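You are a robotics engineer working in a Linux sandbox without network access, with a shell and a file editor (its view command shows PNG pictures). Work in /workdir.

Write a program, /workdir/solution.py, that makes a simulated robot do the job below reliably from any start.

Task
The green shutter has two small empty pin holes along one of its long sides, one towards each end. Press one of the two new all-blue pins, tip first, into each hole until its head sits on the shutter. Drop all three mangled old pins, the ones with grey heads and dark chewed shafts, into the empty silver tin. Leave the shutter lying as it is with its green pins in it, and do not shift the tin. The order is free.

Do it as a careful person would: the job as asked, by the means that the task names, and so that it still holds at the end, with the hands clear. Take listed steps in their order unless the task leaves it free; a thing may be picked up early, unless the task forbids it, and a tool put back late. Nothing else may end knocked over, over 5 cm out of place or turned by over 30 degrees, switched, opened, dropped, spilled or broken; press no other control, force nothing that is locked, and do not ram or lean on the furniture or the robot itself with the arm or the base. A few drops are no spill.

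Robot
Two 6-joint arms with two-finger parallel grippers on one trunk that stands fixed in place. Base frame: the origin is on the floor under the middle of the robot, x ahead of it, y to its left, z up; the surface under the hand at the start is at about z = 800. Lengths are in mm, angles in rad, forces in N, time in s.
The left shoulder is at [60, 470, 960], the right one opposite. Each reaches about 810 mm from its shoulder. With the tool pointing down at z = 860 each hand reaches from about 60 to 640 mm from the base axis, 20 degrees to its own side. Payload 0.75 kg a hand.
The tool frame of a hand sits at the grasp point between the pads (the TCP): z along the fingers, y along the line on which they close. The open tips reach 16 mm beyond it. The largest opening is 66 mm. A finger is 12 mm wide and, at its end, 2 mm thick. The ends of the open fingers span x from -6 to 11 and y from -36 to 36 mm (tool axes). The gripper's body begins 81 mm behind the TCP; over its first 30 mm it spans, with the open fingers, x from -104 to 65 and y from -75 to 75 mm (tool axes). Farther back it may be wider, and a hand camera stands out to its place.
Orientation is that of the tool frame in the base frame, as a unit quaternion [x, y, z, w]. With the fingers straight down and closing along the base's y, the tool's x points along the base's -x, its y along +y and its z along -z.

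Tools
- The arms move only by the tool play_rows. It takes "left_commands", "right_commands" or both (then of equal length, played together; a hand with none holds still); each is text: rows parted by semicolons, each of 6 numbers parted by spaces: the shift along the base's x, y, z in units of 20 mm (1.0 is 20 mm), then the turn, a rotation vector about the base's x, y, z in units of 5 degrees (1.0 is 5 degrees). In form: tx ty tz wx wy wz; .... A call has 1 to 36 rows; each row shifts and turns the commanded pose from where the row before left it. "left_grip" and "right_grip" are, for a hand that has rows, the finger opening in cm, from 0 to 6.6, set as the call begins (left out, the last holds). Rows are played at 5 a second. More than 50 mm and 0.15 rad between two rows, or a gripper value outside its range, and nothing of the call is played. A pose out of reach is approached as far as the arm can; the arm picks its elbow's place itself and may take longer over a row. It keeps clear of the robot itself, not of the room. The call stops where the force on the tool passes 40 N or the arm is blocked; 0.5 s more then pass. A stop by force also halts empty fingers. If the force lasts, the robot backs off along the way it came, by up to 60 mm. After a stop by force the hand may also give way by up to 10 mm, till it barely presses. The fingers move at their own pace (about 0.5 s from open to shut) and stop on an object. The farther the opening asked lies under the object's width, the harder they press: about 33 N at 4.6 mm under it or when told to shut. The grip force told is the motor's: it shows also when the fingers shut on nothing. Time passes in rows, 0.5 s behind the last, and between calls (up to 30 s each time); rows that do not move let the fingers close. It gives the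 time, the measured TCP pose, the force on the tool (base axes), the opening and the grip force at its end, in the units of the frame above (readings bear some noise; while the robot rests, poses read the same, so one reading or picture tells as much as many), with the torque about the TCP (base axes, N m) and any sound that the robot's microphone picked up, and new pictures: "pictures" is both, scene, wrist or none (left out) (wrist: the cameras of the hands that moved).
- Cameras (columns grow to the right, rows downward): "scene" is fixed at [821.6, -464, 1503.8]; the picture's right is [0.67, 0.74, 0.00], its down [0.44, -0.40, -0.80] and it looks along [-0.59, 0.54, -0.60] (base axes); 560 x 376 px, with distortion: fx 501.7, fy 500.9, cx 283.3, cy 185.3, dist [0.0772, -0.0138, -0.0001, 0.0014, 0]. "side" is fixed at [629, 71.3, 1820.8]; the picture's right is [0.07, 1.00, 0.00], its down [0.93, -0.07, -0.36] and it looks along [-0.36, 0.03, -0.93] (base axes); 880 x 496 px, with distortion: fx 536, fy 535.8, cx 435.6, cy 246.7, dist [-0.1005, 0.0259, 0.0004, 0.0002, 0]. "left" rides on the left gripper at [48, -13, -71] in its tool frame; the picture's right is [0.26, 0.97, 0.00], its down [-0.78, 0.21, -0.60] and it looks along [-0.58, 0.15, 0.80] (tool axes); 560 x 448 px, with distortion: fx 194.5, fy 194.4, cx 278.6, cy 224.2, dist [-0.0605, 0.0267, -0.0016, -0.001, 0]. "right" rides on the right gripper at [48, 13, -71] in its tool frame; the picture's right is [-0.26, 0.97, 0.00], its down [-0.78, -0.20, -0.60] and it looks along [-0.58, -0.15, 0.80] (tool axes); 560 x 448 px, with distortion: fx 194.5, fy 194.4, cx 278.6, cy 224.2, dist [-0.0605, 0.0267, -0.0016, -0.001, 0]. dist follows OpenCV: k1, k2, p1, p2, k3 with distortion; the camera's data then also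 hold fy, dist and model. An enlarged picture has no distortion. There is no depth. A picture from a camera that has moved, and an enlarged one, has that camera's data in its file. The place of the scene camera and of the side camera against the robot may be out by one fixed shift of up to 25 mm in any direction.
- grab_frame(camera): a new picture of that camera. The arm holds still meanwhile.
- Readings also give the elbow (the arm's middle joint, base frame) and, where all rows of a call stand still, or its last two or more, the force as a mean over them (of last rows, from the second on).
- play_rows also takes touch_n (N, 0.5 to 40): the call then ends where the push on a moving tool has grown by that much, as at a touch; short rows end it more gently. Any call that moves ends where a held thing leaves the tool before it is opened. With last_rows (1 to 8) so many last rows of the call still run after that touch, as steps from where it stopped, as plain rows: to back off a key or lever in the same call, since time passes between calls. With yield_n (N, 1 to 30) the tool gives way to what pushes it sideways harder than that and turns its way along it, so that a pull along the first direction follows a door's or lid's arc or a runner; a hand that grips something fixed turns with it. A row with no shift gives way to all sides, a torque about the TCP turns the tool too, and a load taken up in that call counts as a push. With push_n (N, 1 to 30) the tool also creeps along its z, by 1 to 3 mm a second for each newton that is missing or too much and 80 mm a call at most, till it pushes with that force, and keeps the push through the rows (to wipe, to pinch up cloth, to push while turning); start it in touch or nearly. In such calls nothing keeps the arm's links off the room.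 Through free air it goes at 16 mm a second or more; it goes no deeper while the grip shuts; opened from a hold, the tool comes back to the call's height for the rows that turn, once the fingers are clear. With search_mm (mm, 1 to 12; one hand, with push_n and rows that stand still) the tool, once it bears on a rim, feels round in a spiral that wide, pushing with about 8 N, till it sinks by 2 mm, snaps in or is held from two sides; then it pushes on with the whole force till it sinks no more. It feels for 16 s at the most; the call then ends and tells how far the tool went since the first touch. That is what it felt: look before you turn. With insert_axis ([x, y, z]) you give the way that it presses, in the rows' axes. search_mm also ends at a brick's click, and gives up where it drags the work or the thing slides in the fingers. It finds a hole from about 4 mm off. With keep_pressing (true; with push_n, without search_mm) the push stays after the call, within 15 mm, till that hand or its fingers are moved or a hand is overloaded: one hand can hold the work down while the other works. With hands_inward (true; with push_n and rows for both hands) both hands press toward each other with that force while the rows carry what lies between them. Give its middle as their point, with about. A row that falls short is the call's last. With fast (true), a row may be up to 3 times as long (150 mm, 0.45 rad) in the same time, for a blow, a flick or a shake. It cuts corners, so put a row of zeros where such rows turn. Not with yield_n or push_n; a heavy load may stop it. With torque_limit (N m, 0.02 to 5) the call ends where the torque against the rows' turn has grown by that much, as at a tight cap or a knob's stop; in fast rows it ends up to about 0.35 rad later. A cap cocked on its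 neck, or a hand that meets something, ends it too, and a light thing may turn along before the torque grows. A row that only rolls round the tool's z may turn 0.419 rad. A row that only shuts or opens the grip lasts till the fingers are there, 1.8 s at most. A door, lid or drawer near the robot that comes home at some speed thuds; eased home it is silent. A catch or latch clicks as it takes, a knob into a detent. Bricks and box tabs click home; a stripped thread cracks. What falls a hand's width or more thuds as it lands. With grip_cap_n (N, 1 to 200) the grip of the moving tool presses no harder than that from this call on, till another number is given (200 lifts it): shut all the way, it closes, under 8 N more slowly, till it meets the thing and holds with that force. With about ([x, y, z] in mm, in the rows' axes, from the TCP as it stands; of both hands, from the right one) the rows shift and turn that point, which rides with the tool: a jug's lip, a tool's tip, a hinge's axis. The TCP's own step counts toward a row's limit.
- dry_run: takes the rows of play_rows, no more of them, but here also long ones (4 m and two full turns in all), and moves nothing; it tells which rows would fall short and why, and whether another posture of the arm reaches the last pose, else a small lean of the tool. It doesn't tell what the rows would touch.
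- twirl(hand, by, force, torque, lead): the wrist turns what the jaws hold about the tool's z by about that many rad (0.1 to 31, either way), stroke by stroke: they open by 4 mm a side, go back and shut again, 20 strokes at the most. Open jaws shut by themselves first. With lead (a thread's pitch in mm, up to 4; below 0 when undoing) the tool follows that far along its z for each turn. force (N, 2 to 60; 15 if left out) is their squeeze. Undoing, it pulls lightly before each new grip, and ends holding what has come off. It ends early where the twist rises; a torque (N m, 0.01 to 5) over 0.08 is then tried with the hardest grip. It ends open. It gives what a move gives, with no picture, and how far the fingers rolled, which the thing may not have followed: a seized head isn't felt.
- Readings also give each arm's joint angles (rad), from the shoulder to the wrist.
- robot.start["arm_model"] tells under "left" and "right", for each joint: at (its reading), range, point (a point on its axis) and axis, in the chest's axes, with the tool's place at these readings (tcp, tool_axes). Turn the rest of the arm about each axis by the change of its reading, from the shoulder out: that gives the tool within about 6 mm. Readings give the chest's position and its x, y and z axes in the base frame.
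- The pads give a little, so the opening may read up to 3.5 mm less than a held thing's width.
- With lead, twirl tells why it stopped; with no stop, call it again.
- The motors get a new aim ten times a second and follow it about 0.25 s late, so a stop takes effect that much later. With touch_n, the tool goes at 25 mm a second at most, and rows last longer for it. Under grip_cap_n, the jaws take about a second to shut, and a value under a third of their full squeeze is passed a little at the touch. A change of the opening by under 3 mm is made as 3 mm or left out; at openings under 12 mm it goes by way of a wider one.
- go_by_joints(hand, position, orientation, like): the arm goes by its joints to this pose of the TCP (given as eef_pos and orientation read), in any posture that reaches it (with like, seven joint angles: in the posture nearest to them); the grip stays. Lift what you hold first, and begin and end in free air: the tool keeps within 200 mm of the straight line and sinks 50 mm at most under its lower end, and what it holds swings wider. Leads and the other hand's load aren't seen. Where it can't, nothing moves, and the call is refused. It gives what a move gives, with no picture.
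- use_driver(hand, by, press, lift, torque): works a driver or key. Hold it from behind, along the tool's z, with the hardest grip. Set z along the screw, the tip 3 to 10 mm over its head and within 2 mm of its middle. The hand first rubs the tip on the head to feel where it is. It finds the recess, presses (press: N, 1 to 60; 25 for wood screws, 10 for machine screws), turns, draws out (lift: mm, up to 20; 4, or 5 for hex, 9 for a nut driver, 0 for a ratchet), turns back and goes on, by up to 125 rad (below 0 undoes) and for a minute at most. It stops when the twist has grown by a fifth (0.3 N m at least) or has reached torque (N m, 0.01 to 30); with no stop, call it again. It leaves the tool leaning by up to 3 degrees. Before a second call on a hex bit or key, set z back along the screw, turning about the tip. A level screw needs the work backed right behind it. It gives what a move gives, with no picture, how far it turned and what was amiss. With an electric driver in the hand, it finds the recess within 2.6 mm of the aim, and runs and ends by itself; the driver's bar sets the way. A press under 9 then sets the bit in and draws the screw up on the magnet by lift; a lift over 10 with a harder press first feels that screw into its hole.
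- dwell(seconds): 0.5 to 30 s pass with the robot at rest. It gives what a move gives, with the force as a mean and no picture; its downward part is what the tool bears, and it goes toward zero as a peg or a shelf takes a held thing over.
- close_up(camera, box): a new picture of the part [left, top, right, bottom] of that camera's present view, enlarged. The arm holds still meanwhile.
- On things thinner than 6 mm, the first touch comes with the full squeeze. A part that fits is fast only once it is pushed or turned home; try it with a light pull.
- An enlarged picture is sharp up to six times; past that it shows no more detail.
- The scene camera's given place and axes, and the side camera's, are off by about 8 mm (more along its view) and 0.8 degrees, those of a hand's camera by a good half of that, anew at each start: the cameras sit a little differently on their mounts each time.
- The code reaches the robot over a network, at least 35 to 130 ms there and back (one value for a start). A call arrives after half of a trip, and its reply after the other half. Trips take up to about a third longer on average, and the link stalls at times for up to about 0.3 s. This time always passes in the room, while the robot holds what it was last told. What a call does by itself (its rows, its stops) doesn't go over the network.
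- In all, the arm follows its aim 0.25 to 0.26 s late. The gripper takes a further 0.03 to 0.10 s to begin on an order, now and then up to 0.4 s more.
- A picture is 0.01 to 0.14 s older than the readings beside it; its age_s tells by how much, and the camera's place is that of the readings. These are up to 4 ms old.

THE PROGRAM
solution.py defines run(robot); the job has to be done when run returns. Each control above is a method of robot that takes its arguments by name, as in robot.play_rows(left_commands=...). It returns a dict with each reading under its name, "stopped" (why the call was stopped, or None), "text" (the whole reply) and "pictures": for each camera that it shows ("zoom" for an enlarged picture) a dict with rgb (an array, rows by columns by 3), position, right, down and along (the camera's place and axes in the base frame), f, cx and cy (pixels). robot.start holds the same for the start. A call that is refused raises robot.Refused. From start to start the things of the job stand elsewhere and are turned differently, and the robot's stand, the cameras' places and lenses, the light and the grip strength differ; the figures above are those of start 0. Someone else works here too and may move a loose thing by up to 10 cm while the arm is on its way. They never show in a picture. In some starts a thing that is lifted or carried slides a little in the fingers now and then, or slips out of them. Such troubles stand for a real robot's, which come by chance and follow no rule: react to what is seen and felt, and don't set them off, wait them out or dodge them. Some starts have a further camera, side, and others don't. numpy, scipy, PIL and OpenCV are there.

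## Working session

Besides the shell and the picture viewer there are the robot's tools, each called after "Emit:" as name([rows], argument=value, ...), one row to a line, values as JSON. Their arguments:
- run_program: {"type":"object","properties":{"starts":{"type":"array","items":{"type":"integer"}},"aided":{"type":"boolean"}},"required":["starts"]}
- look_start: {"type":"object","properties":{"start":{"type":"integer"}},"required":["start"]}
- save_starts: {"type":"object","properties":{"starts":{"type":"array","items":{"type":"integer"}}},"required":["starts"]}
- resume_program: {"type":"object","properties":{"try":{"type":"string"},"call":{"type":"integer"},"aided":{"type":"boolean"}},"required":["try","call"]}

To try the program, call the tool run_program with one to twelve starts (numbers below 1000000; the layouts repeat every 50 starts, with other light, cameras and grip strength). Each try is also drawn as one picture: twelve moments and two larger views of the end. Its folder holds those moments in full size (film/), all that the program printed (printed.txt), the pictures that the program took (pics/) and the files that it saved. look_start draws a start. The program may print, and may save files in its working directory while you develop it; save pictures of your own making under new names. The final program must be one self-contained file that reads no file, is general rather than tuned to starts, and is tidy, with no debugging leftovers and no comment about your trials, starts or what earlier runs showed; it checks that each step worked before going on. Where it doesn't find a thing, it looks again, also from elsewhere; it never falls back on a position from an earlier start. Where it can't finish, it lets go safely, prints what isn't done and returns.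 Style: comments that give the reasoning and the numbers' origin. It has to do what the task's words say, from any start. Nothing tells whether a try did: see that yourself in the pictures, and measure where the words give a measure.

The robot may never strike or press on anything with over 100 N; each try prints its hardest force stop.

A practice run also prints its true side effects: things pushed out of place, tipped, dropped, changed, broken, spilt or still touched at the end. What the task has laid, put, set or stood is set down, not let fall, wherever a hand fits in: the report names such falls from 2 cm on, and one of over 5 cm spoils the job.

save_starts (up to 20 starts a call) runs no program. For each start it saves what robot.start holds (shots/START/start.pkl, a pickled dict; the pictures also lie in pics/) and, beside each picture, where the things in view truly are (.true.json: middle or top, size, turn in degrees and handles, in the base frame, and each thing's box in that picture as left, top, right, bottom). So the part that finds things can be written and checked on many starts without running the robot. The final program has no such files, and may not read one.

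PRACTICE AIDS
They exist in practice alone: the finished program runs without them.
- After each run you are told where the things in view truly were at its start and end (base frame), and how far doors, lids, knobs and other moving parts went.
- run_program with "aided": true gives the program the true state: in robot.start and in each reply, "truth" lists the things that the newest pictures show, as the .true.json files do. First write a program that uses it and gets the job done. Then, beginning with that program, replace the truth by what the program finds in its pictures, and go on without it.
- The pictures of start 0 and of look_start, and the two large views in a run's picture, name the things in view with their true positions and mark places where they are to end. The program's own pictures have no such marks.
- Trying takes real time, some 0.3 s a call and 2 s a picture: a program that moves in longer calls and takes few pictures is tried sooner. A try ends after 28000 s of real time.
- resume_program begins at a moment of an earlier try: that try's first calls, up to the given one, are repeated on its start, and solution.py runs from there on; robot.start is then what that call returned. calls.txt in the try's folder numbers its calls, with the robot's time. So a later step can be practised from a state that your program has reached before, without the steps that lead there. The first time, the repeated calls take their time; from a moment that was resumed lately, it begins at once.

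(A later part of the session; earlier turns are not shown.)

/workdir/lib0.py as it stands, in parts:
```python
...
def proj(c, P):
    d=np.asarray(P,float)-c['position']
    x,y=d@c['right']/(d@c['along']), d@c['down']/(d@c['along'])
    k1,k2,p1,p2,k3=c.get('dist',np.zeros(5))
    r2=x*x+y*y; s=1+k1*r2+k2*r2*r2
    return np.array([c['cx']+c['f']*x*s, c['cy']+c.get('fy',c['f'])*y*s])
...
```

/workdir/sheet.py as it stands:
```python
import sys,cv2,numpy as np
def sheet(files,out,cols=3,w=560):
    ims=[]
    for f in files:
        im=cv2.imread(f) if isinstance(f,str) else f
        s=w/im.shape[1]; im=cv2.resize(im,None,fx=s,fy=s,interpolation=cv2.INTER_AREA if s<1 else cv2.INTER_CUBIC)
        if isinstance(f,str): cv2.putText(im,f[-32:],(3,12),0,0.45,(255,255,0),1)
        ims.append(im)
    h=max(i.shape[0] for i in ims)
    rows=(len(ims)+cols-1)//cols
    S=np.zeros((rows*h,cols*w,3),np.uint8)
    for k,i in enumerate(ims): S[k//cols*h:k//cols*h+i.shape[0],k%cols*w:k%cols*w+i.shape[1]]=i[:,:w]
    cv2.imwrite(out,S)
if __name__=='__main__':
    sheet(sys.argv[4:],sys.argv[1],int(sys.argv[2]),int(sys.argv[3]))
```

Emit:
run_program(starts=[0,2,12], aided=true)

```text
start 0: the program ran to its end; ended at 72 s after 42 calls; force stops 0; side effects: none; picture: runs/005_start0/film.png
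truly, at the start (base frame, mm): green shutter middle [600.0, 50.0, 876.0], turned 0.0 degrees; mangled pin middle [311.0, -56.0, 806.0], turned 0.0 degrees; scrap tin middle [306.0, 81.0, 837.0], turned -126.0 degrees; mangled pin middle [309.0, 284.0, 806.0], turned 0.0 degrees; mangled pin middle [310.0, -156.0, 806.0], turned 1.0 degrees; new shutter pin middle [310.0, -344.0, 807.0], turned 1.0 degrees; new shutter pin middle [310.0, 444.0, 807.0], turned -179.0 degrees
truly, at the end (base frame, mm): green shutter middle [600.0, 50.0, 876.0], turned 0.0 degrees; mangled pin middle [311.0, -56.0, 806.0], turned 0.0 degrees; scrap tin middle [306.0, 81.0, 837.0], turned -126.0 degrees; mangled pin middle [309.0, 284.0, 806.0], turned 0.0 degrees; mangled pin middle [310.0, -156.0, 806.0], turned 1.0 degrees; new shutter pin middle [310.0, 444.0, 807.0], turned -179.0 degrees; new shutter pin middle [310.0, -344.0, 807.0], turned 1.0 degrees; pine batten middle [600.0, 550.0, 832.0], turned -90.0 degrees; pine batten middle [600.0, -450.0, 832.0], turned -90.0 degrees; old shutter pin middle [767.0, 595.0, 855.0], turned 0.0 degrees; old shutter pin middle [767.0, -495.0, 855.0], turned 0.0 degrees
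7] gap 65.9 0.0 q [ 0.87  0.12  0.    1.35 -0.    1.69  0.87] 
survey t40.2 cmd [ 370.  420. 1080.] is [ 370.4  418.8 1079.5] rot [-0.46  1.03 -0.  ] F [12.91 -2.62  6.21] gap 65.9 0.1 q [ 0.16 -0.14  0.    1.66  0.01  1.63  0.16] 
 t44.6 cmd [ 310.  422. 1007.] is [ 310.   422.2 1007.8] rot [-0.03  1.76  1.15] F [11.69 -7.27  3.27] gap 65.9 0.1 q [ 0.56 -0.13  0.    2.02 -0.48  1.64 -0.93] 
hover t46.4 cmd [310. 422. 917.] is [309.5 420.2 922.6] rot [-0.95  0.98  0.65] F [ 2.71 -1.66  6.27] gap 30.0 0.0 q [ 0.57 -0.01  0.    2.2  -0.49  1.35 -0.79] 
hover t48.1 cmd [310. 422. 847.] is [308.  421.9 854.2] rot [-0.79  0.88  0.45] F [ 2.51 -3.34  6.02] gap 30.0 0.1 q [ 0.57  0.15  0.    2.29 -0.54  1.13 -0.66] 
 t50.5 cmd [ 310.  422. 1007.] is [ 307.1  422.7 1004.7] rot [0.23 2.37 0.58] F [-0.46  1.59 -9.17] gap 30.0 0.1 q [ 0.56 -0.13  0.    2.04 -0.48  1.63 -0.94] 
 t54.7 cmd [ 433.  595. 1017.] is [ 430.8  593.1 1019.3] rot [-0.74  1.37 -0.71] F [-13.74 -11.92  -3.81] gap 30.0 0.1 q [-0.65  0.44  0.    1.38  0.76  1.95 -2.17] 
hole t56.3 cmd [433. 595. 962.] is [431.  594.  970.4] rot [-0.74  0.71 -0.92] F [3.68 2.97 5.87] gap 30.0 0.1 q [-0.66  0.5   0.    1.46  0.73  1.84 -2.28] 
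 t58.0 cmd [ 433.  595. 1017.] is [ 432.   595.3 1005.1] rot [-1.94  2.85 -0.84] F [-1.64 -2.08 -8.61] gap 30.0 0.1 q [-0.66  0.48  0.    1.38  0.76  1.95 -2.18] 
 t60.2 cmd [ 433.  595. 1017.] is [ 435.2  596.  1011. ] rot [-1.63  1.73 -1.29] F [12.19 11.47 -0.08] gap 30.0 0.1 q [-0.74  0.24  0.    1.73  0.92  1.55 -1.99] 
hole t61.8 cmd [433. 595. 962.] is [432.  595.6 969.2] rot [-0.48  0.54 -1.08] F [2.46 2.91 5.84] gap 30.0 0.0 q [-0.74  0.27  0.    1.82  0.93  1.46 -2.12] 
 t63.4 cmd [ 433.  595. 1017.] is [ 432.5  595.3 1006.1] rot [-2.16  2.16 -0.71] F [-0.77 -2.18 -8.7 ] gap 30.0 0.0 q [-0.74  0.23  0.    1.75  0.93  1.54 -1.99] 
 t65.6 cmd [ 433.  595. 1017.] is [ 434.1  597.8 1012.7] rot [-1.58  0.91 -1.03] F [ 9.7  10.85  0.22] gap 30.0 0.0 q [-0.74 -0.03  0.    2.06  1.09  1.1  -1.79] 
hole t67.2 cmd [433. 595. 962.] is [432.8 594.3 968.5] rot [-0.72 -0.06 -0.83] F [1.82 3.15 5.56] gap 30.0 0.1 q [-0.73  0.03  0.    2.16  1.18  1.02 -1.98] 
 t68.8 cmd [ 433.  595. 1017.] is [ 431.   593.4 1008.1] rot [-1.96  1.65 -0.64] F [ 0.31 -1.98 -9.12] gap 30.0 0.1 q [-0.73 -0.04  0.    2.09  1.09  1.09 -1.79] 
 t72.0 cmd [ 383.  595. 1037.] is [ 381.9  594.4 1039. ] rot [-1.15  0.    0.11] F [-12.92  -4.69  -8.06] gap 30.0 0.0 q [-0.38 -0.04  0.    1.69  0.02  1.5  -0.38]

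start 2: the program ran to its end; ended at 73 s after 42 calls; force stops 0; side effects: none; picture: runs/005_start2/film.png
truly, at the start (base frame, mm): green shutter middle [600.0, 150.0, 876.0], turned 0.0 degrees; mangled pin middle [311.0, 44.0, 806.0], turned 0.0 degrees; scrap tin middle [326.0, 167.0, 837.0], turned 103.0 degrees; mangled pin middle [309.0, 384.0, 806.0], turned 0.0 degrees; mangled pin middle [310.0, -56.0, 806.0], turned 1.0 degrees; pine batten middle [600.0, -350.0, 832.0], turned -90.0 degrees; new shutter pin middle [310.0, -244.0, 807.0], turned 1.0 degrees; top oak drawer middle [502.0, -371.0, 702.0], slid to 0.0 (shut 0.0, open 396.0); old shutter pin middle [767.0, -395.0, 855.0], turned 0.0 degrees; new shutter pin middle [310.0, 544.0, 807.0], turned -179.0 degrees
truly, at the end (base frame, mm): green shutter middle [600.0, 150.0, 876.0], turned 0.0 degrees; mangled pin middle [311.0, 44.0, 806.0], turned 0.0 degrees; scrap tin middle [326.0, 167.0, 837.0], turned 103.0 degrees; mangled pin middle [309.0, 384.0, 806.0], turned 0.0 degrees; mangled pin middle [310.0, -56.0, 806.0], turned 1.0 degrees; new shutter pin middle [310.0, 544.0, 807.0], turned -179.0 degrees; new shutter pin middle [310.0, -244.0, 807.0], turned 1.0 degrees; pine batten middle [600.0, -350.0, 832.0], turned -90.0 degrees; pine batten middle [600.0, 650.0, 832.0], turned -90.0 degrees; top oak drawer middle [502.0, -371.0, 702.0], slid to 0.0 (shut 0.0, open 396.0); old shutter pin middle [767.0, -395.0, 855.0], turned 0.0 degrees; old shutter pin middle [767.0, 695.0, 855.0], turned 0.0 degrees
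truly, parts that move: top oak drawer slides from 0 (shut) to 396 (open) mm: 0 at the start, 0 to 0 on the way, 0 at the end; second oak drawer slides from 0 (shut) to 396 (open) mm: 0 at the start, 0 to 0 on the way, 0 at the end; left cupboard door turns from 0 (shut) to 100 (open) degrees: 0 at the start, 0 to 0 on the way, 0 at the end
gap 66.0 0.0 q [ 0.65 -0.12  0.    1.66 -0.    1.63  0.65] 
survey t41.1 cmd [ 370.  520. 1080.] is [ 366.2  521.3 1080.5] rot [-0.69  0.34  0.  ] F [-11.91  -2.34  -6.93] gap 66.0 0.1 q [-0.17 -0.15  0.    1.68  0.01  1.63 -0.17] 
 t45.5 cmd [ 310.  522. 1007.] is [ 309.7  522.4 1006.2] rot [-0.79  1.71  1.05] F [13.39 -3.32  2.73] gap 66.0 0.1 q [ 0.23 -0.27  0.    2.15 -0.57  1.47 -1.21] 
hover t47.3 cmd [310. 522. 917.] is [309.3 523.3 922.6] rot [-0.87  0.44  0.48] F [ 1.05 -1.25  7.05] gap 29.9 0.0 q [ 0.23 -0.14  0.    2.35 -0.63  1.18 -1.02] 
hover t49.0 cmd [310. 522. 847.] is [308.5 523.6 851.9] rot [-0.87  0.39  0.63] F [ 2.37 -0.82  6.69] gap 29.9 0.0 q [ 0.23  0.06  0.    2.44 -0.73  0.96 -0.81] 
 t51.5 cmd [ 310.  522. 1007.] is [ 307.8  523.9 1001.2] rot [-0.34  2.16  0.43] F [ 2.08  1.42 -9.54] gap 29.9 0.1 q [ 0.23 -0.27  0.    2.17 -0.58  1.45 -1.21] 
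 t55.6 cmd [ 433.  695. 1017.] is [ 433.   696.  1015.4] rot [-1.06  0.9  -0.2 ] F [-15.47 -17.57  -4.09] gap 29.9 0.1 q [-0.81  0.72  0.    0.91  0.76  2.18 -2.15] 
hole t57.2 cmd [433. 695. 962.] is [432.8 696.5 965.5] rot [-0.88  0.65 -0.34] F [3.   3.32 5.41] gap 29.9 0.1 q [-0.81  0.75  0.    1.02  0.7   2.07 -2.27] 
 t59.0 cmd [ 433.  695. 1017.] is [ 433.6  697.2 1002.6] rot [-2.3   2.14 -0.11] F [-4.93 -5.64 -6.73] gap 29.9 0.1 q [-0.81  0.75  0.    0.91  0.76  2.18 -2.15] 
 t61.2 cmd [ 433.  695. 1017.] is [ 433.1  698.1 1002.8] rot [-2.38  1.87 -1.16] F [13.26 16.59 -0.39] gap 29.9 0.1 q [-0.9   0.48  0.    1.37  0.87  1.75 -2.  ] 
hole t62.8 cmd [433. 695. 962.] is [432.5 695.8 966.2] rot [-0.78  0.24 -0.57] F [2.05 2.68 5.45] gap 29.9 0.0 q [-0.9   0.5   0.    1.47  0.87  1.64 -2.11] 
 t64.5 cmd [ 433.  695. 1017.] is [432.2 697.2 998.7] rot [-2.61  2.01 -0.6 ] F [ 0.68 -0.7  -8.6 ] gap 29.9 0.0 q [-0.9   0.48  0.    1.4   0.88  1.73 -2.  ] 
 t66.7 cmd [ 433.  695. 1017.] is [ 432.3  697.2 1005.5] rot [-2.05  0.93 -0.87] F [ 9.63 14.32 -1.07] gap 29.9 0.0 q [-0.93  0.2   0.    1.79  1.03  1.28 -1.84] 
hole t68.2 cmd [433. 695. 962.] is [430.6 694.9 965.5] rot [-0.66 -0.19 -0.52] F [0.38 1.57 5.73] gap 29.9 0.1 q [-0.93  0.24  0.    1.88  1.08  1.19 -1.99] 
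 t69.9 cmd [ 433.  695. 1017.] is [ 431.1  696.  1001.8] rot [-2.56  1.44 -0.14] F [ 0.48  0.06 -8.88] gap 29.9 0.1 q [-0.93  0.2   0.    1.8   1.03  1.27 -1.83] 
 t73.1 cmd [ 383.  695. 1037.] is [ 380.8  695.2 1035.9] rot [-1.15 -0.34  0.11] F [-13.23  -8.43  -6.85] gap 29.9 0.1 q [-0.62  0.11  0.    1.51  0.02  1.52 -0.62]

start 12: the program ran to its end; ended at 74 s after 42 calls; force stops 0; side effects: none; picture: runs/005_start12/film.png
truly, at the start (base frame, mm): green shutter middle [650.0, 100.0, 876.0], turned 0.0 degrees; mangled pin middle [361.0, -6.0, 806.0], turned 0.0 degrees; scrap tin middle [365.0, 204.0, 837.0], turned 129.0 degrees; mangled pin middle [359.0, 334.0, 806.0], turned 0.0 degrees; mangled pin middle [360.0, -106.0, 806.0], turned 1.0 degrees; new shutter pin middle [360.0, 494.0, 807.0], turned -179.0 degrees; new shutter pin middle [360.0, -294.0, 807.0], turned 1.0 degrees
truly, at the end (base frame, mm): green shutter middle [650.0, 100.0, 876.0], turned 0.0 degrees; mangled pin middle [361.0, -6.0, 806.0], turned 0.0 degrees; scrap tin middle [365.0, 204.0, 837.0], turned 129.0 degrees; mangled pin middle [359.0, 334.0, 806.0], turned 0.0 degrees; mangled pin middle [360.0, -106.0, 806.0], turned 1.0 degrees; new shutter pin middle [360.0, 494.0, 807.0], turned -179.0 degrees; new shutter pin middle [360.0, -294.0, 807.0], turned 1.0 degrees; pine batten middle [650.0, 600.0, 832.0], turned -90.0 degrees; pine batten middle [650.0, -400.0, 832.0], turned -90.0 degrees; top oak drawer middle [552.0, -421.0, 702.0], slid to 0.0 (shut 0.0, open 396.0); old shutter pin middle [817.0, 645.0, 855.0], turned 0.0 degrees; old shutter pin middle [817.0, -445.0, 855.0], turned 0.0 degrees
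truly, parts that move: top oak drawer slides from 0 (shut) to 396 (open) mm: 0 at the start, 0 to 0 on the way, 0 at the end
38 -8.5 ] gap 66.0 0.1 q [ 0.67 -0.04  0.    1.55 -0.    1.64  0.67] 
survey t41.2 cmd [ 420.  470. 1080.] is [ 417.6  468.6 1081.6] rot [-0.11  0.23  0.11] F [-14.57  -0.13  -9.31] gap 66.0 0.1 q [0.   0.   0.   1.5  0.   1.65 0.  ] 
 t45.6 cmd [ 360.  472. 1007.] is [ 361.   470.8 1005.4] rot [-0.44  2.01  0.63] F [13.98 -5.43  1.79] gap 66.0 0.1 q [ 0.35 -0.06  0.    1.94 -0.55  1.53 -1.12] 
hover t47.4 cmd [360. 472. 917.] is [359.7 470.1 922.8] rot [-1.05  0.42  0.56] F [ 2.65 -0.55  6.27] gap 29.9 0.1 q [ 0.35  0.05  0.    2.12 -0.58  1.27 -0.95] 
hover t49.3 cmd [360. 472. 847.] is [359.6 470.4 852.6] rot [-0.87  0.39  0.63] F [ 3.05 -0.87  5.89] gap 29.9 0.0 q [ 0.35  0.21  0.    2.2  -0.64  1.07 -0.8 ] 
 t51.9 cmd [ 360.  472. 1007.] is [ 358.5  471.7 1001.3] rot [0.05 2.28 0.3 ] F [ 0.09 -0.07 -8.75] gap 29.9 0.0 q [ 0.35 -0.06  0.    1.96 -0.56  1.52 -1.11] 
 t56.1 cmd [ 483.  645. 1017.] is [ 482.4  643.8 1016.8] rot [-0.74  1.3  -0.49] F [-18.79 -15.36  -4.38] gap 29.9 0.1 q [-0.67  0.73  0.    0.88  0.82  2.1  -2.02] 
hole t57.7 cmd [483. 645. 962.] is [483.3 644.5 965.8] rot [-0.56  0.75 -0.48] F [4.17 2.92 5.68] gap 29.9 0.1 q [-0.67  0.76  0.    1.    0.77  1.99 -2.15] 
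 t59.5 cmd [ 483.  645. 1017.] is [ 483.1  644.5 1000.9] rot [-1.94  2.86 -0.48] F [-3.34 -3.32 -7.81] gap 29.9 0.2 q [-0.67  0.76  0.    0.89  0.82  2.09 -2.03] 
 t61.7 cmd [ 483.  645. 1017.] is [ 484.1  644.9 1004. ] rot [-2.    2.13 -1.05] F [15.61 14.26 -0.52] gap 29.9 0.1 q [-0.74  0.46  0.    1.4   0.92  1.62 -1.9 ] 
hole t63.3 cmd [483. 645. 962.] is [482.8 643.4 965.8] rot [-0.69  0.61 -0.65] F [2.   2.44 5.59] gap 29.9 0.0 q [-0.74  0.48  0.    1.49  0.93  1.53 -2.02] 
 t65.0 cmd [ 483.  645. 1017.] is [483.2 643.7 999.7] rot [-2.46  2.57 -0.51] F [ 0.04 -1.28 -8.22] gap 29.9 0.1 q [-0.74  0.46  0.    1.41  0.93  1.61 -1.9 ] 
 t67.2 cmd [ 483.  645. 1017.] is [ 483.3  646.2 1006.4] rot [-1.73  1.16 -0.59] F [11.56 12.47 -0.99] gap 29.9 0.0 q [-0.74  0.18  0.    1.81  1.06  1.12 -1.75] 
hole t68.9 cmd [483. 645. 962.] is [482.1 644.4 966.4] rot [-0.66 -0.19 -0.52] F [1.23 2.8  5.88] gap 29.9 0.1 q [-0.74  0.23  0.    1.9   1.15  1.05 -1.91] 
 t70.6 cmd [ 483.  645. 1017.] is [ 481.8  644.6 1001.4] rot [-2.35  1.65 -0.18] F [-0.22 -0.8  -8.72] gap 29.9 0.0 q [-0.74  0.18  0.    1.82  1.07  1.12 -1.75] 
 t73.9 cmd [ 433.  645. 1037.] is [ 431.4  643.4 1037.1] rot [-0.92  0.23  0.11] F [-14.8   -6.74  -7.21] gap 29.9 0.1 q [-0.44  0.18  0.    1.42  0.01  1.55 -0.44]
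```

```bash
cd /workdir; R=runs/005_start0/pics; ls $R | grep png | tr '\n' ' '; python3 sheet.py view/a.png 4 480 $(ls $R/*.png | grep -v 000_ | grep -v side| head -16)
```

```text
000_left.png 000_right.png 000_scene.png 000_side.png 002_right.png 005_right.png 005_scene.png 006_zoom.png 007_right.png 007_scene.png 008_zoom.png 012_right.png 012_scene.png 013_zoom.png 016_right.png 016_scene.png 017_zoom.png 020_right.png 020_scene.png 021_zoom.png 026_left.png 029_left.png 029_scene.png 030_zoom.png 031_left.png 031_scene.png 032_zoom.png 036_left.png 036_scene.png 037_zoom.png 040_left.png 040_scene.png 041_zoom.png 044_left.png 044_scene.png 045_zoom.png 
```

View /workdir/view/a.png

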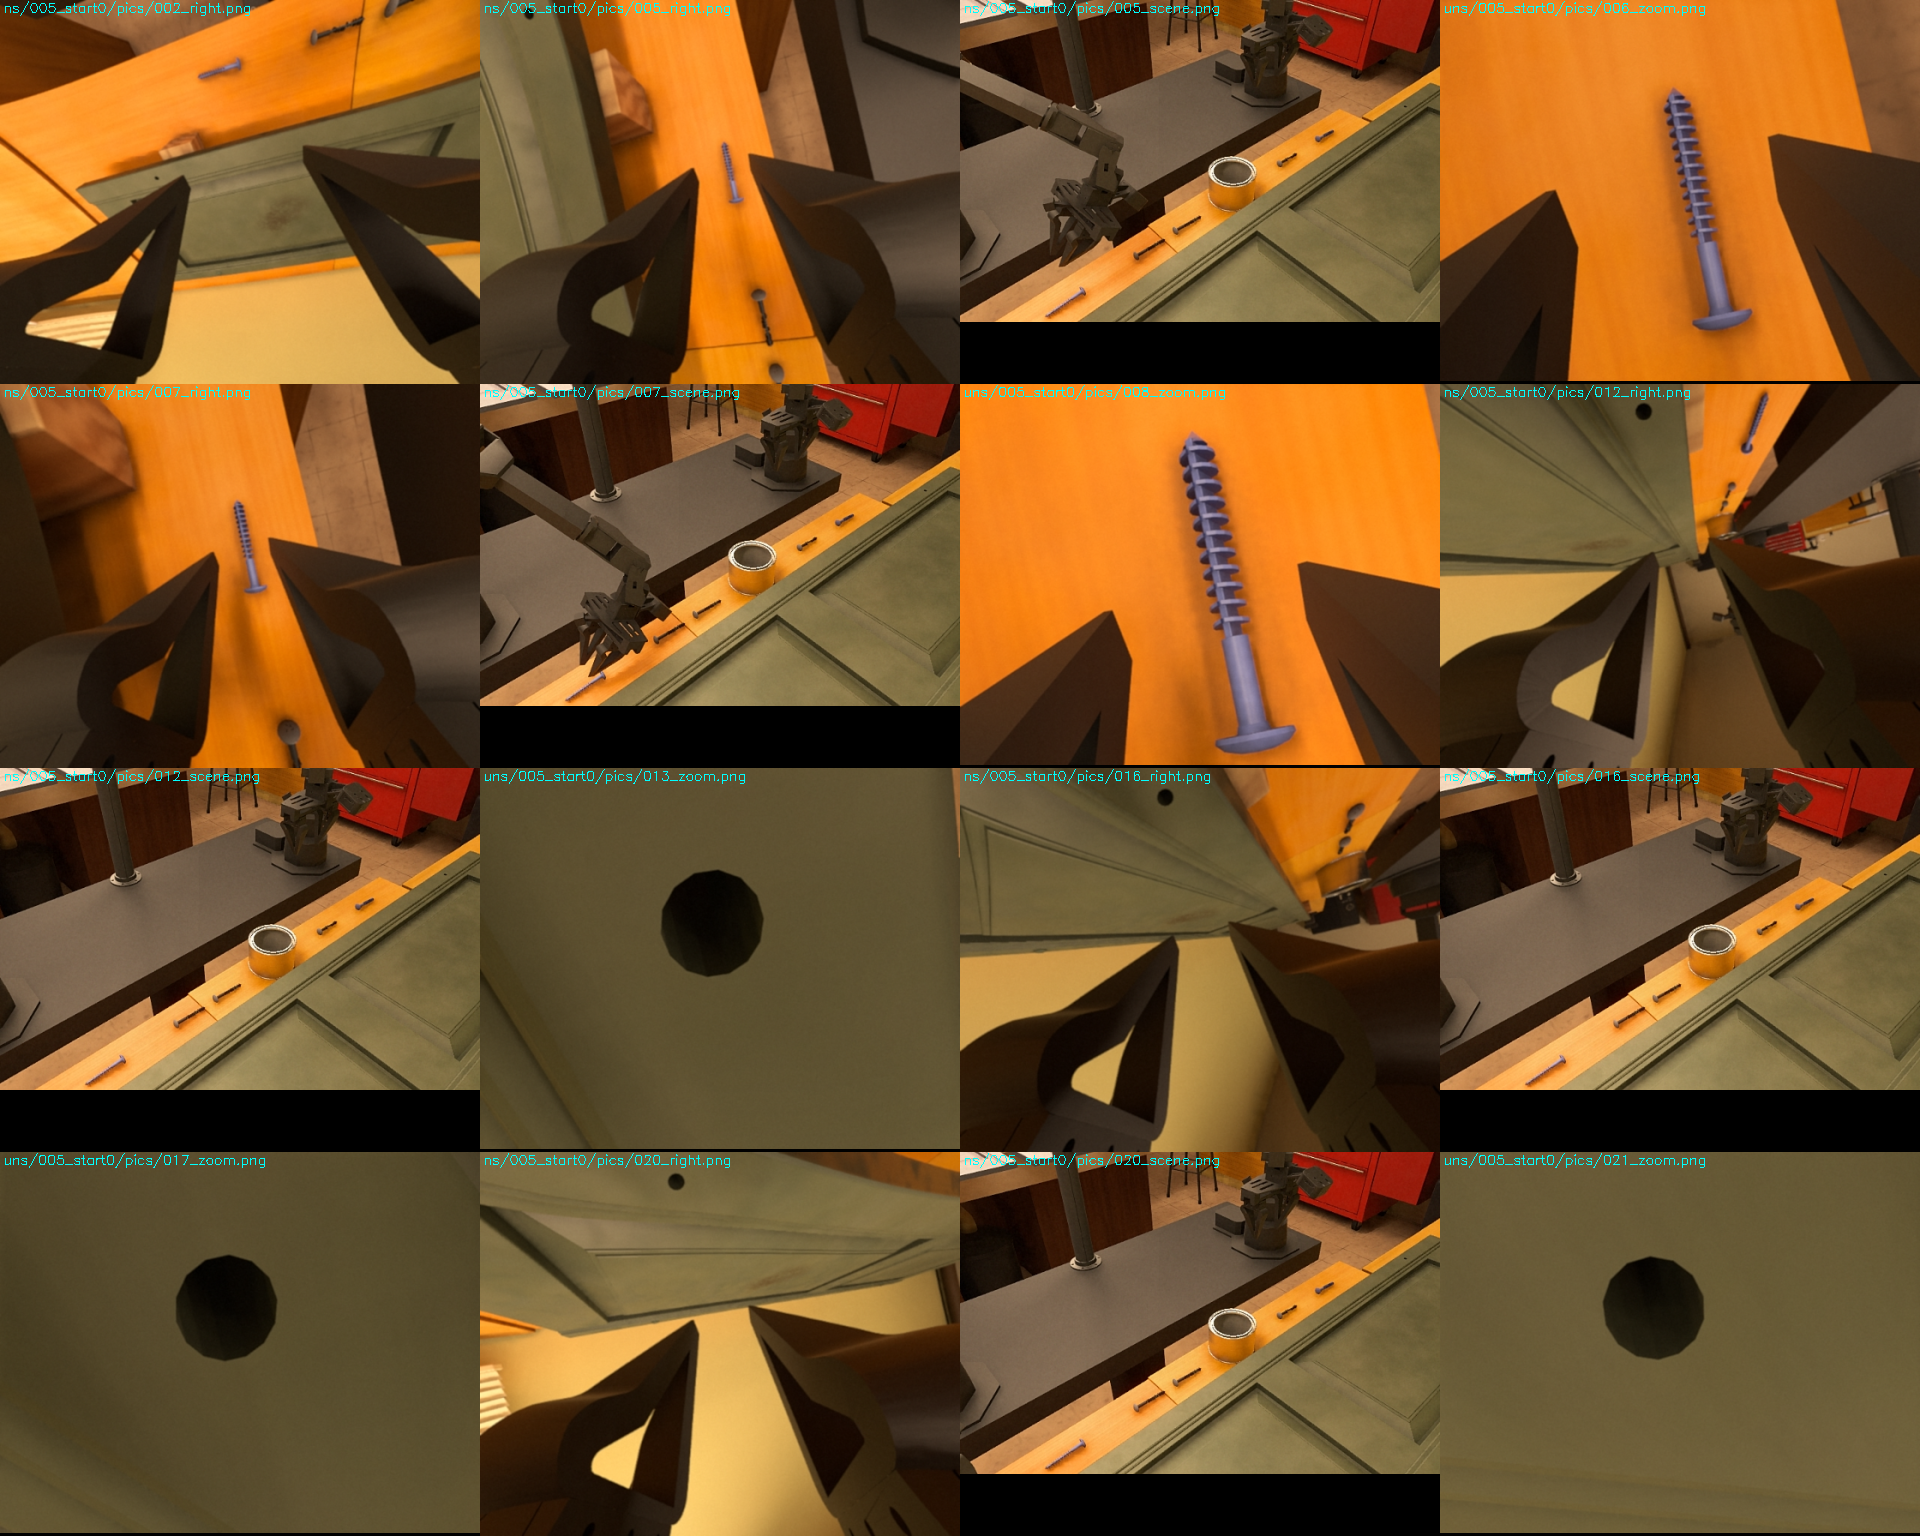

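```bash
cd /workdir; cat > an1.py <<'E'
import numpy as np,cv2,json,glob,sys
from scipy import ndimage as ni, optimize as op
from scipy.spatial.transform import Rotation as Rot
np.set_printoptions(precision=2,suppress=True,linewidth=200)
def load(f):
    c=json.load(open(f[:-4]+'.json'))
    c={k:(np.array(v) if isinstance(v,list) else v) for k,v in c.items()}
    c['rgb']=cv2.imread(f)[:,:,::-1].copy(); return c
def rays(c,uv):
    uv=np.asarray(uv,float).reshape(-1,2)
    K=np.array([[c['f'],0,c['cx']],[0,c.get('fy',c['f']),c['cy']],[0,0,1]])
    xy=cv2.undistortPoints(uv[:,None],K,c.get('dist',np.zeros(5)))[:,0]
    return xy[:,:1]*c['right']+xy[:,1:]*c['down']+c['along']
def hole_edge(c):
    g=c['rgb'].astype(np.float32).mean(2); g=ni.gaussian_filter(g,1)
    m=g<0.55*np.median(g); lab,n=ni.label(m); 
    k=min(range(1,n+1),key=lambda k:np.hypot(*(np.array(ni.center_of_mass(lab==k))-[224,280]))+(1e4 if (lab==k).sum()<300 else 0))
    ys,xs=np.nonzero(lab==k); cx,cy=xs.mean(),ys.mean(); r=np.sqrt(len(xs)/np.pi)
    P=[]
    for t in np.linspace(0,2*np.pi,168,endpoint=False):
        rr=np.arange(0.6*r,1.4*r,0.25); v=ni.map_coordinates(g,[cy+rr*np.sin(t),cx+rr*np.cos(t)],order=1)
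        d=np.gradient(v); i=d.argmax(); w=np.clip(d-0.4*d[i],0,None)*(abs(rr-rr[i])<4); R=(w*rr).sum()/w.sum()
        P.append((cx+R*np.cos(t),cy+R*np.sin(t)))
    return np.array(P)
if __name__=='__main__':
  for st,S in ((0,(600,50)),(2,(600,150)),(12,(650,100))):
    for i in (13,17,21,37,41,45):
        c=load(f'runs/005_start{st}/pics/{i:03d}_zoom.png'); D=rays(c,hole_edge(c))
        def pts(w):
            d=Rot.from_rotvec([w[0],w[1],0]).apply(D); return d[:,:2]/-d[:,2:]
        def res(x): return (np.linalg.norm(pts(x)-x[2:4],axis=1)/x[4]-1)
        p=pts([0,0]); o=op.least_squares(res,[0,0,*p.mean(0),p.std(0).mean()*1.41])
        h=c['position'][2]-887
        print(st,i,'tilt',np.degrees(o.x[:2]),'diam if h ok %.2f'%(2*o.x[4]*h),'h %.1f'%h,'h(8.5) %.1f'%(4.25/o.x[4]),'hole',c['position'][:2]+o.x[2:4]*4.25/o.x[4]-[S[0]-167,S[1]+(545 if i>30 else -545)],'raw',c['position'][:2]+p.mean(0)*h-[S[0]-167,S[1]+(545 if i>30 else -545)],'rms %.4f'%o.fun.std())
E
python3 an1.py; python3 -c "
import cv2
a=cv2.imread('runs/005_start0/pics/008_zoom.png'); b=cv2.imread('runs/003_start0/pics/011_zoom.png')
import numpy as np
cv2.imwrite('view/a.png',np.hstack([cv2.resize(a[30:445,200:400],None,fx=2.4,fy=2.4,interpolation=cv2.INTER_CUBIC)[:990],cv2.resize(np.rot90(b[200:400,100:515],-1),None,fx=2.4,fy=2.4,interpolation=cv2.INTER_CUBIC)[:990]]))"
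```

```text
0 13 tilt [0.04 1.16] diam if h ok 8.59 h 84.1 h(8.5) 83.3 hole [-1.9  -3.49] raw [-0.12 -2.7 ] rms 0.0072
0 17 tilt [0.44 0.96] diam if h ok 8.57 h 84.0 h(8.5) 83.3 hole [-2.94 -2.9 ] raw [-1.03 -2.81] rms 0.0073
0 21 tilt [0.64 0.52] diam if h ok 8.56 h 84.3 h(8.5) 83.8 hole [-3.58 -2.09] raw [-2.06 -2.74] rms 0.0072
0 37 tilt [-0.08  1.56] diam if h ok 8.18 h 84.0 h(8.5) 87.2 hole [-0.46 -8.5 ] raw [ 1.37 -5.09] rms 0.0072
0 41 tilt [-1.01  1.51] diam if h ok 8.15 h 83.4 h(8.5) 87.0 hole [ 1.94 -9.22] raw [ 1.87 -4.62] rms 0.0072
0 45 tilt [-1.86  0.85] diam if h ok 8.16 h 82.4 h(8.5) 85.8 hole [ 5.01 -8.32] raw [ 2.78 -4.08] rms 0.0075
2 13 tilt [-0.14  1.95] diam if h ok 8.20 h 79.6 h(8.5) 82.5 hole [3.25 1.82] raw [ 5.55 -0.34] rms 0.0072
2 17 tilt [0.71 1.39] diam if h ok 8.20 h 79.5 h(8.5) 82.4 hole [ 4.98 -0.93] raw [ 5.23 -3.8 ] rms 0.0073
2 21 tilt [1.22 0.44] diam if h ok 8.19 h 80.8 h(8.5) 83.8 hole [ 4.08 -4.47] raw [ 1.66 -7.2 ] rms 0.0072
2 37 tilt [0.03 2.95] diam if h ok 8.32 h 78.6 h(8.5) 80.3 hole [-2.64  5.27] raw [1.27 6.4 ] rms 0.0073
2 41 tilt [-0.88  2.17] diam if h ok 8.41 h 79.8 h(8.5) 80.6 hole [-3.77  6.19] raw [-0.7   7.38] rms 0.0073
2 45 tilt [-1.19  1.17] diam if h ok 8.43 h 79.1 h(8.5) 79.7 hole [-5.82  6.59] raw [-3.85  8.12] rms 0.0074
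12 13 tilt [ 1.43 -1.22] diam if h ok 8.30 h 83.8 h(8.5) 85.8 hole [-3.89  6.2 ] raw [-6.01 -0.57] rms 0.0073
12 17 tilt [ 1.07 -1.39] diam if h ok 8.27 h 83.9 h(8.5) 86.2 hole [-1.82  7.95] raw [-6.85  2.01] rms 0.0073
12 21 tilt [ 0.6 -1.1] diam if h ok 8.30 h 84.3 h(8.5) 86.3 hole [1.22 7.83] raw [-4.23  5.  ] rms 0.0073
12 37 tilt [ 0.71 -3.72] diam if h ok 8.90 h 79.6 h(8.5) 76.0 hole [ -2.56 -10.65] raw [ -7.28 -17.17] rms 0.0070
12 41 tilt [ 2.23 -2.93] diam if h ok 8.87 h 80.1 h(8.5) 76.7 hole [  3.86 -13.43] raw [  2.49 -20.5 ] rms 0.0070
12 45 tilt [ 3.3  -1.52] diam if h ok 8.87 h 80.2 h(8.5) 76.9 hole [ 11.21 -13.59] raw [ 13.39 -20.44] rms 0.0068
```

View /workdir/view/a.png

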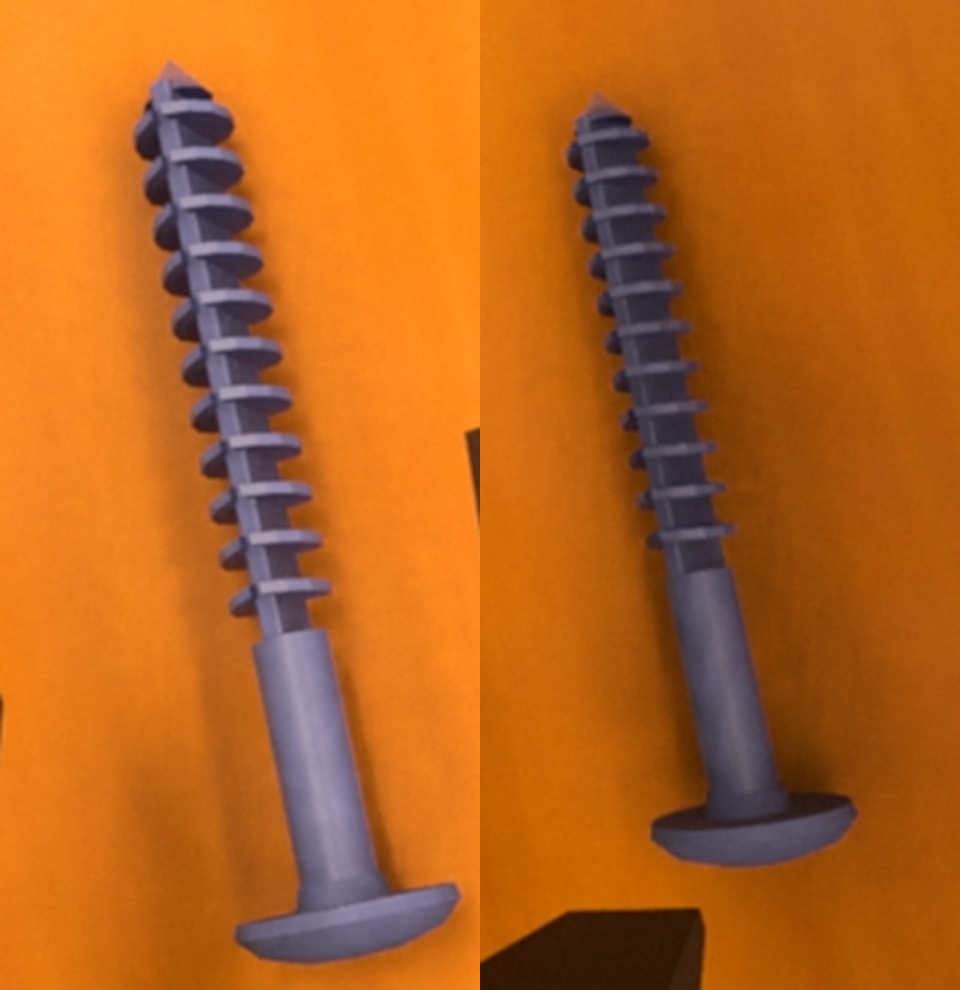

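```bash
cd /workdir; cat > an2.py <<'E'
from an1 import *
import pickle
from lib0 import proj
ims=[]
for st in (0,2,12):
    L=pickle.load(open(f'runs/005_start{st}/log.pkl','rb'))
    for i,hand in ((8,'right'),(32,'left')):
        c=load(f'runs/005_start{st}/pics/{i:03d}_zoom.png')
        l=min([l for l in L if l['hand']==hand and l['tag']=='hover'],key=lambda l:l['cp'][2]); r=l['r']
        p=np.array(r[hand+'_eef_pos']); R=Rot.from_quat(r[hand+'_orientation']); g=r[hand+'_finger_gap']
        print(R.inv().apply(c['position']-p), g, c['f'])
        im=(255*(c['rgb'][:,:,::-1]/255.)**0.6).astype(np.uint8).copy()
        for s in (-1,1):
            for x in (-6,6):
                u=proj(c,p+R.apply([x,s*g/2,16])); cv2.circle(im,tuple(u.astype(int)),2,(0,255,0),-1)
        ims.append(im)
from sheet import sheet
sheet(ims,'view/a.png',3,560)
E
python3 an2.py
```

```text
[ 47.86  12.49 -70.18] 30.0 663.3
[ 47.63 -12.73 -71.51] 30.0 663.3
[ 47.9   12.57 -70.41] 29.9 662.9
[ 47.24 -13.41 -71.4 ] 29.9 663.7
[ 47.75  12.82 -70.52] 29.9 664.2
[ 48.86 -12.69 -70.43] 29.9 663.7
```

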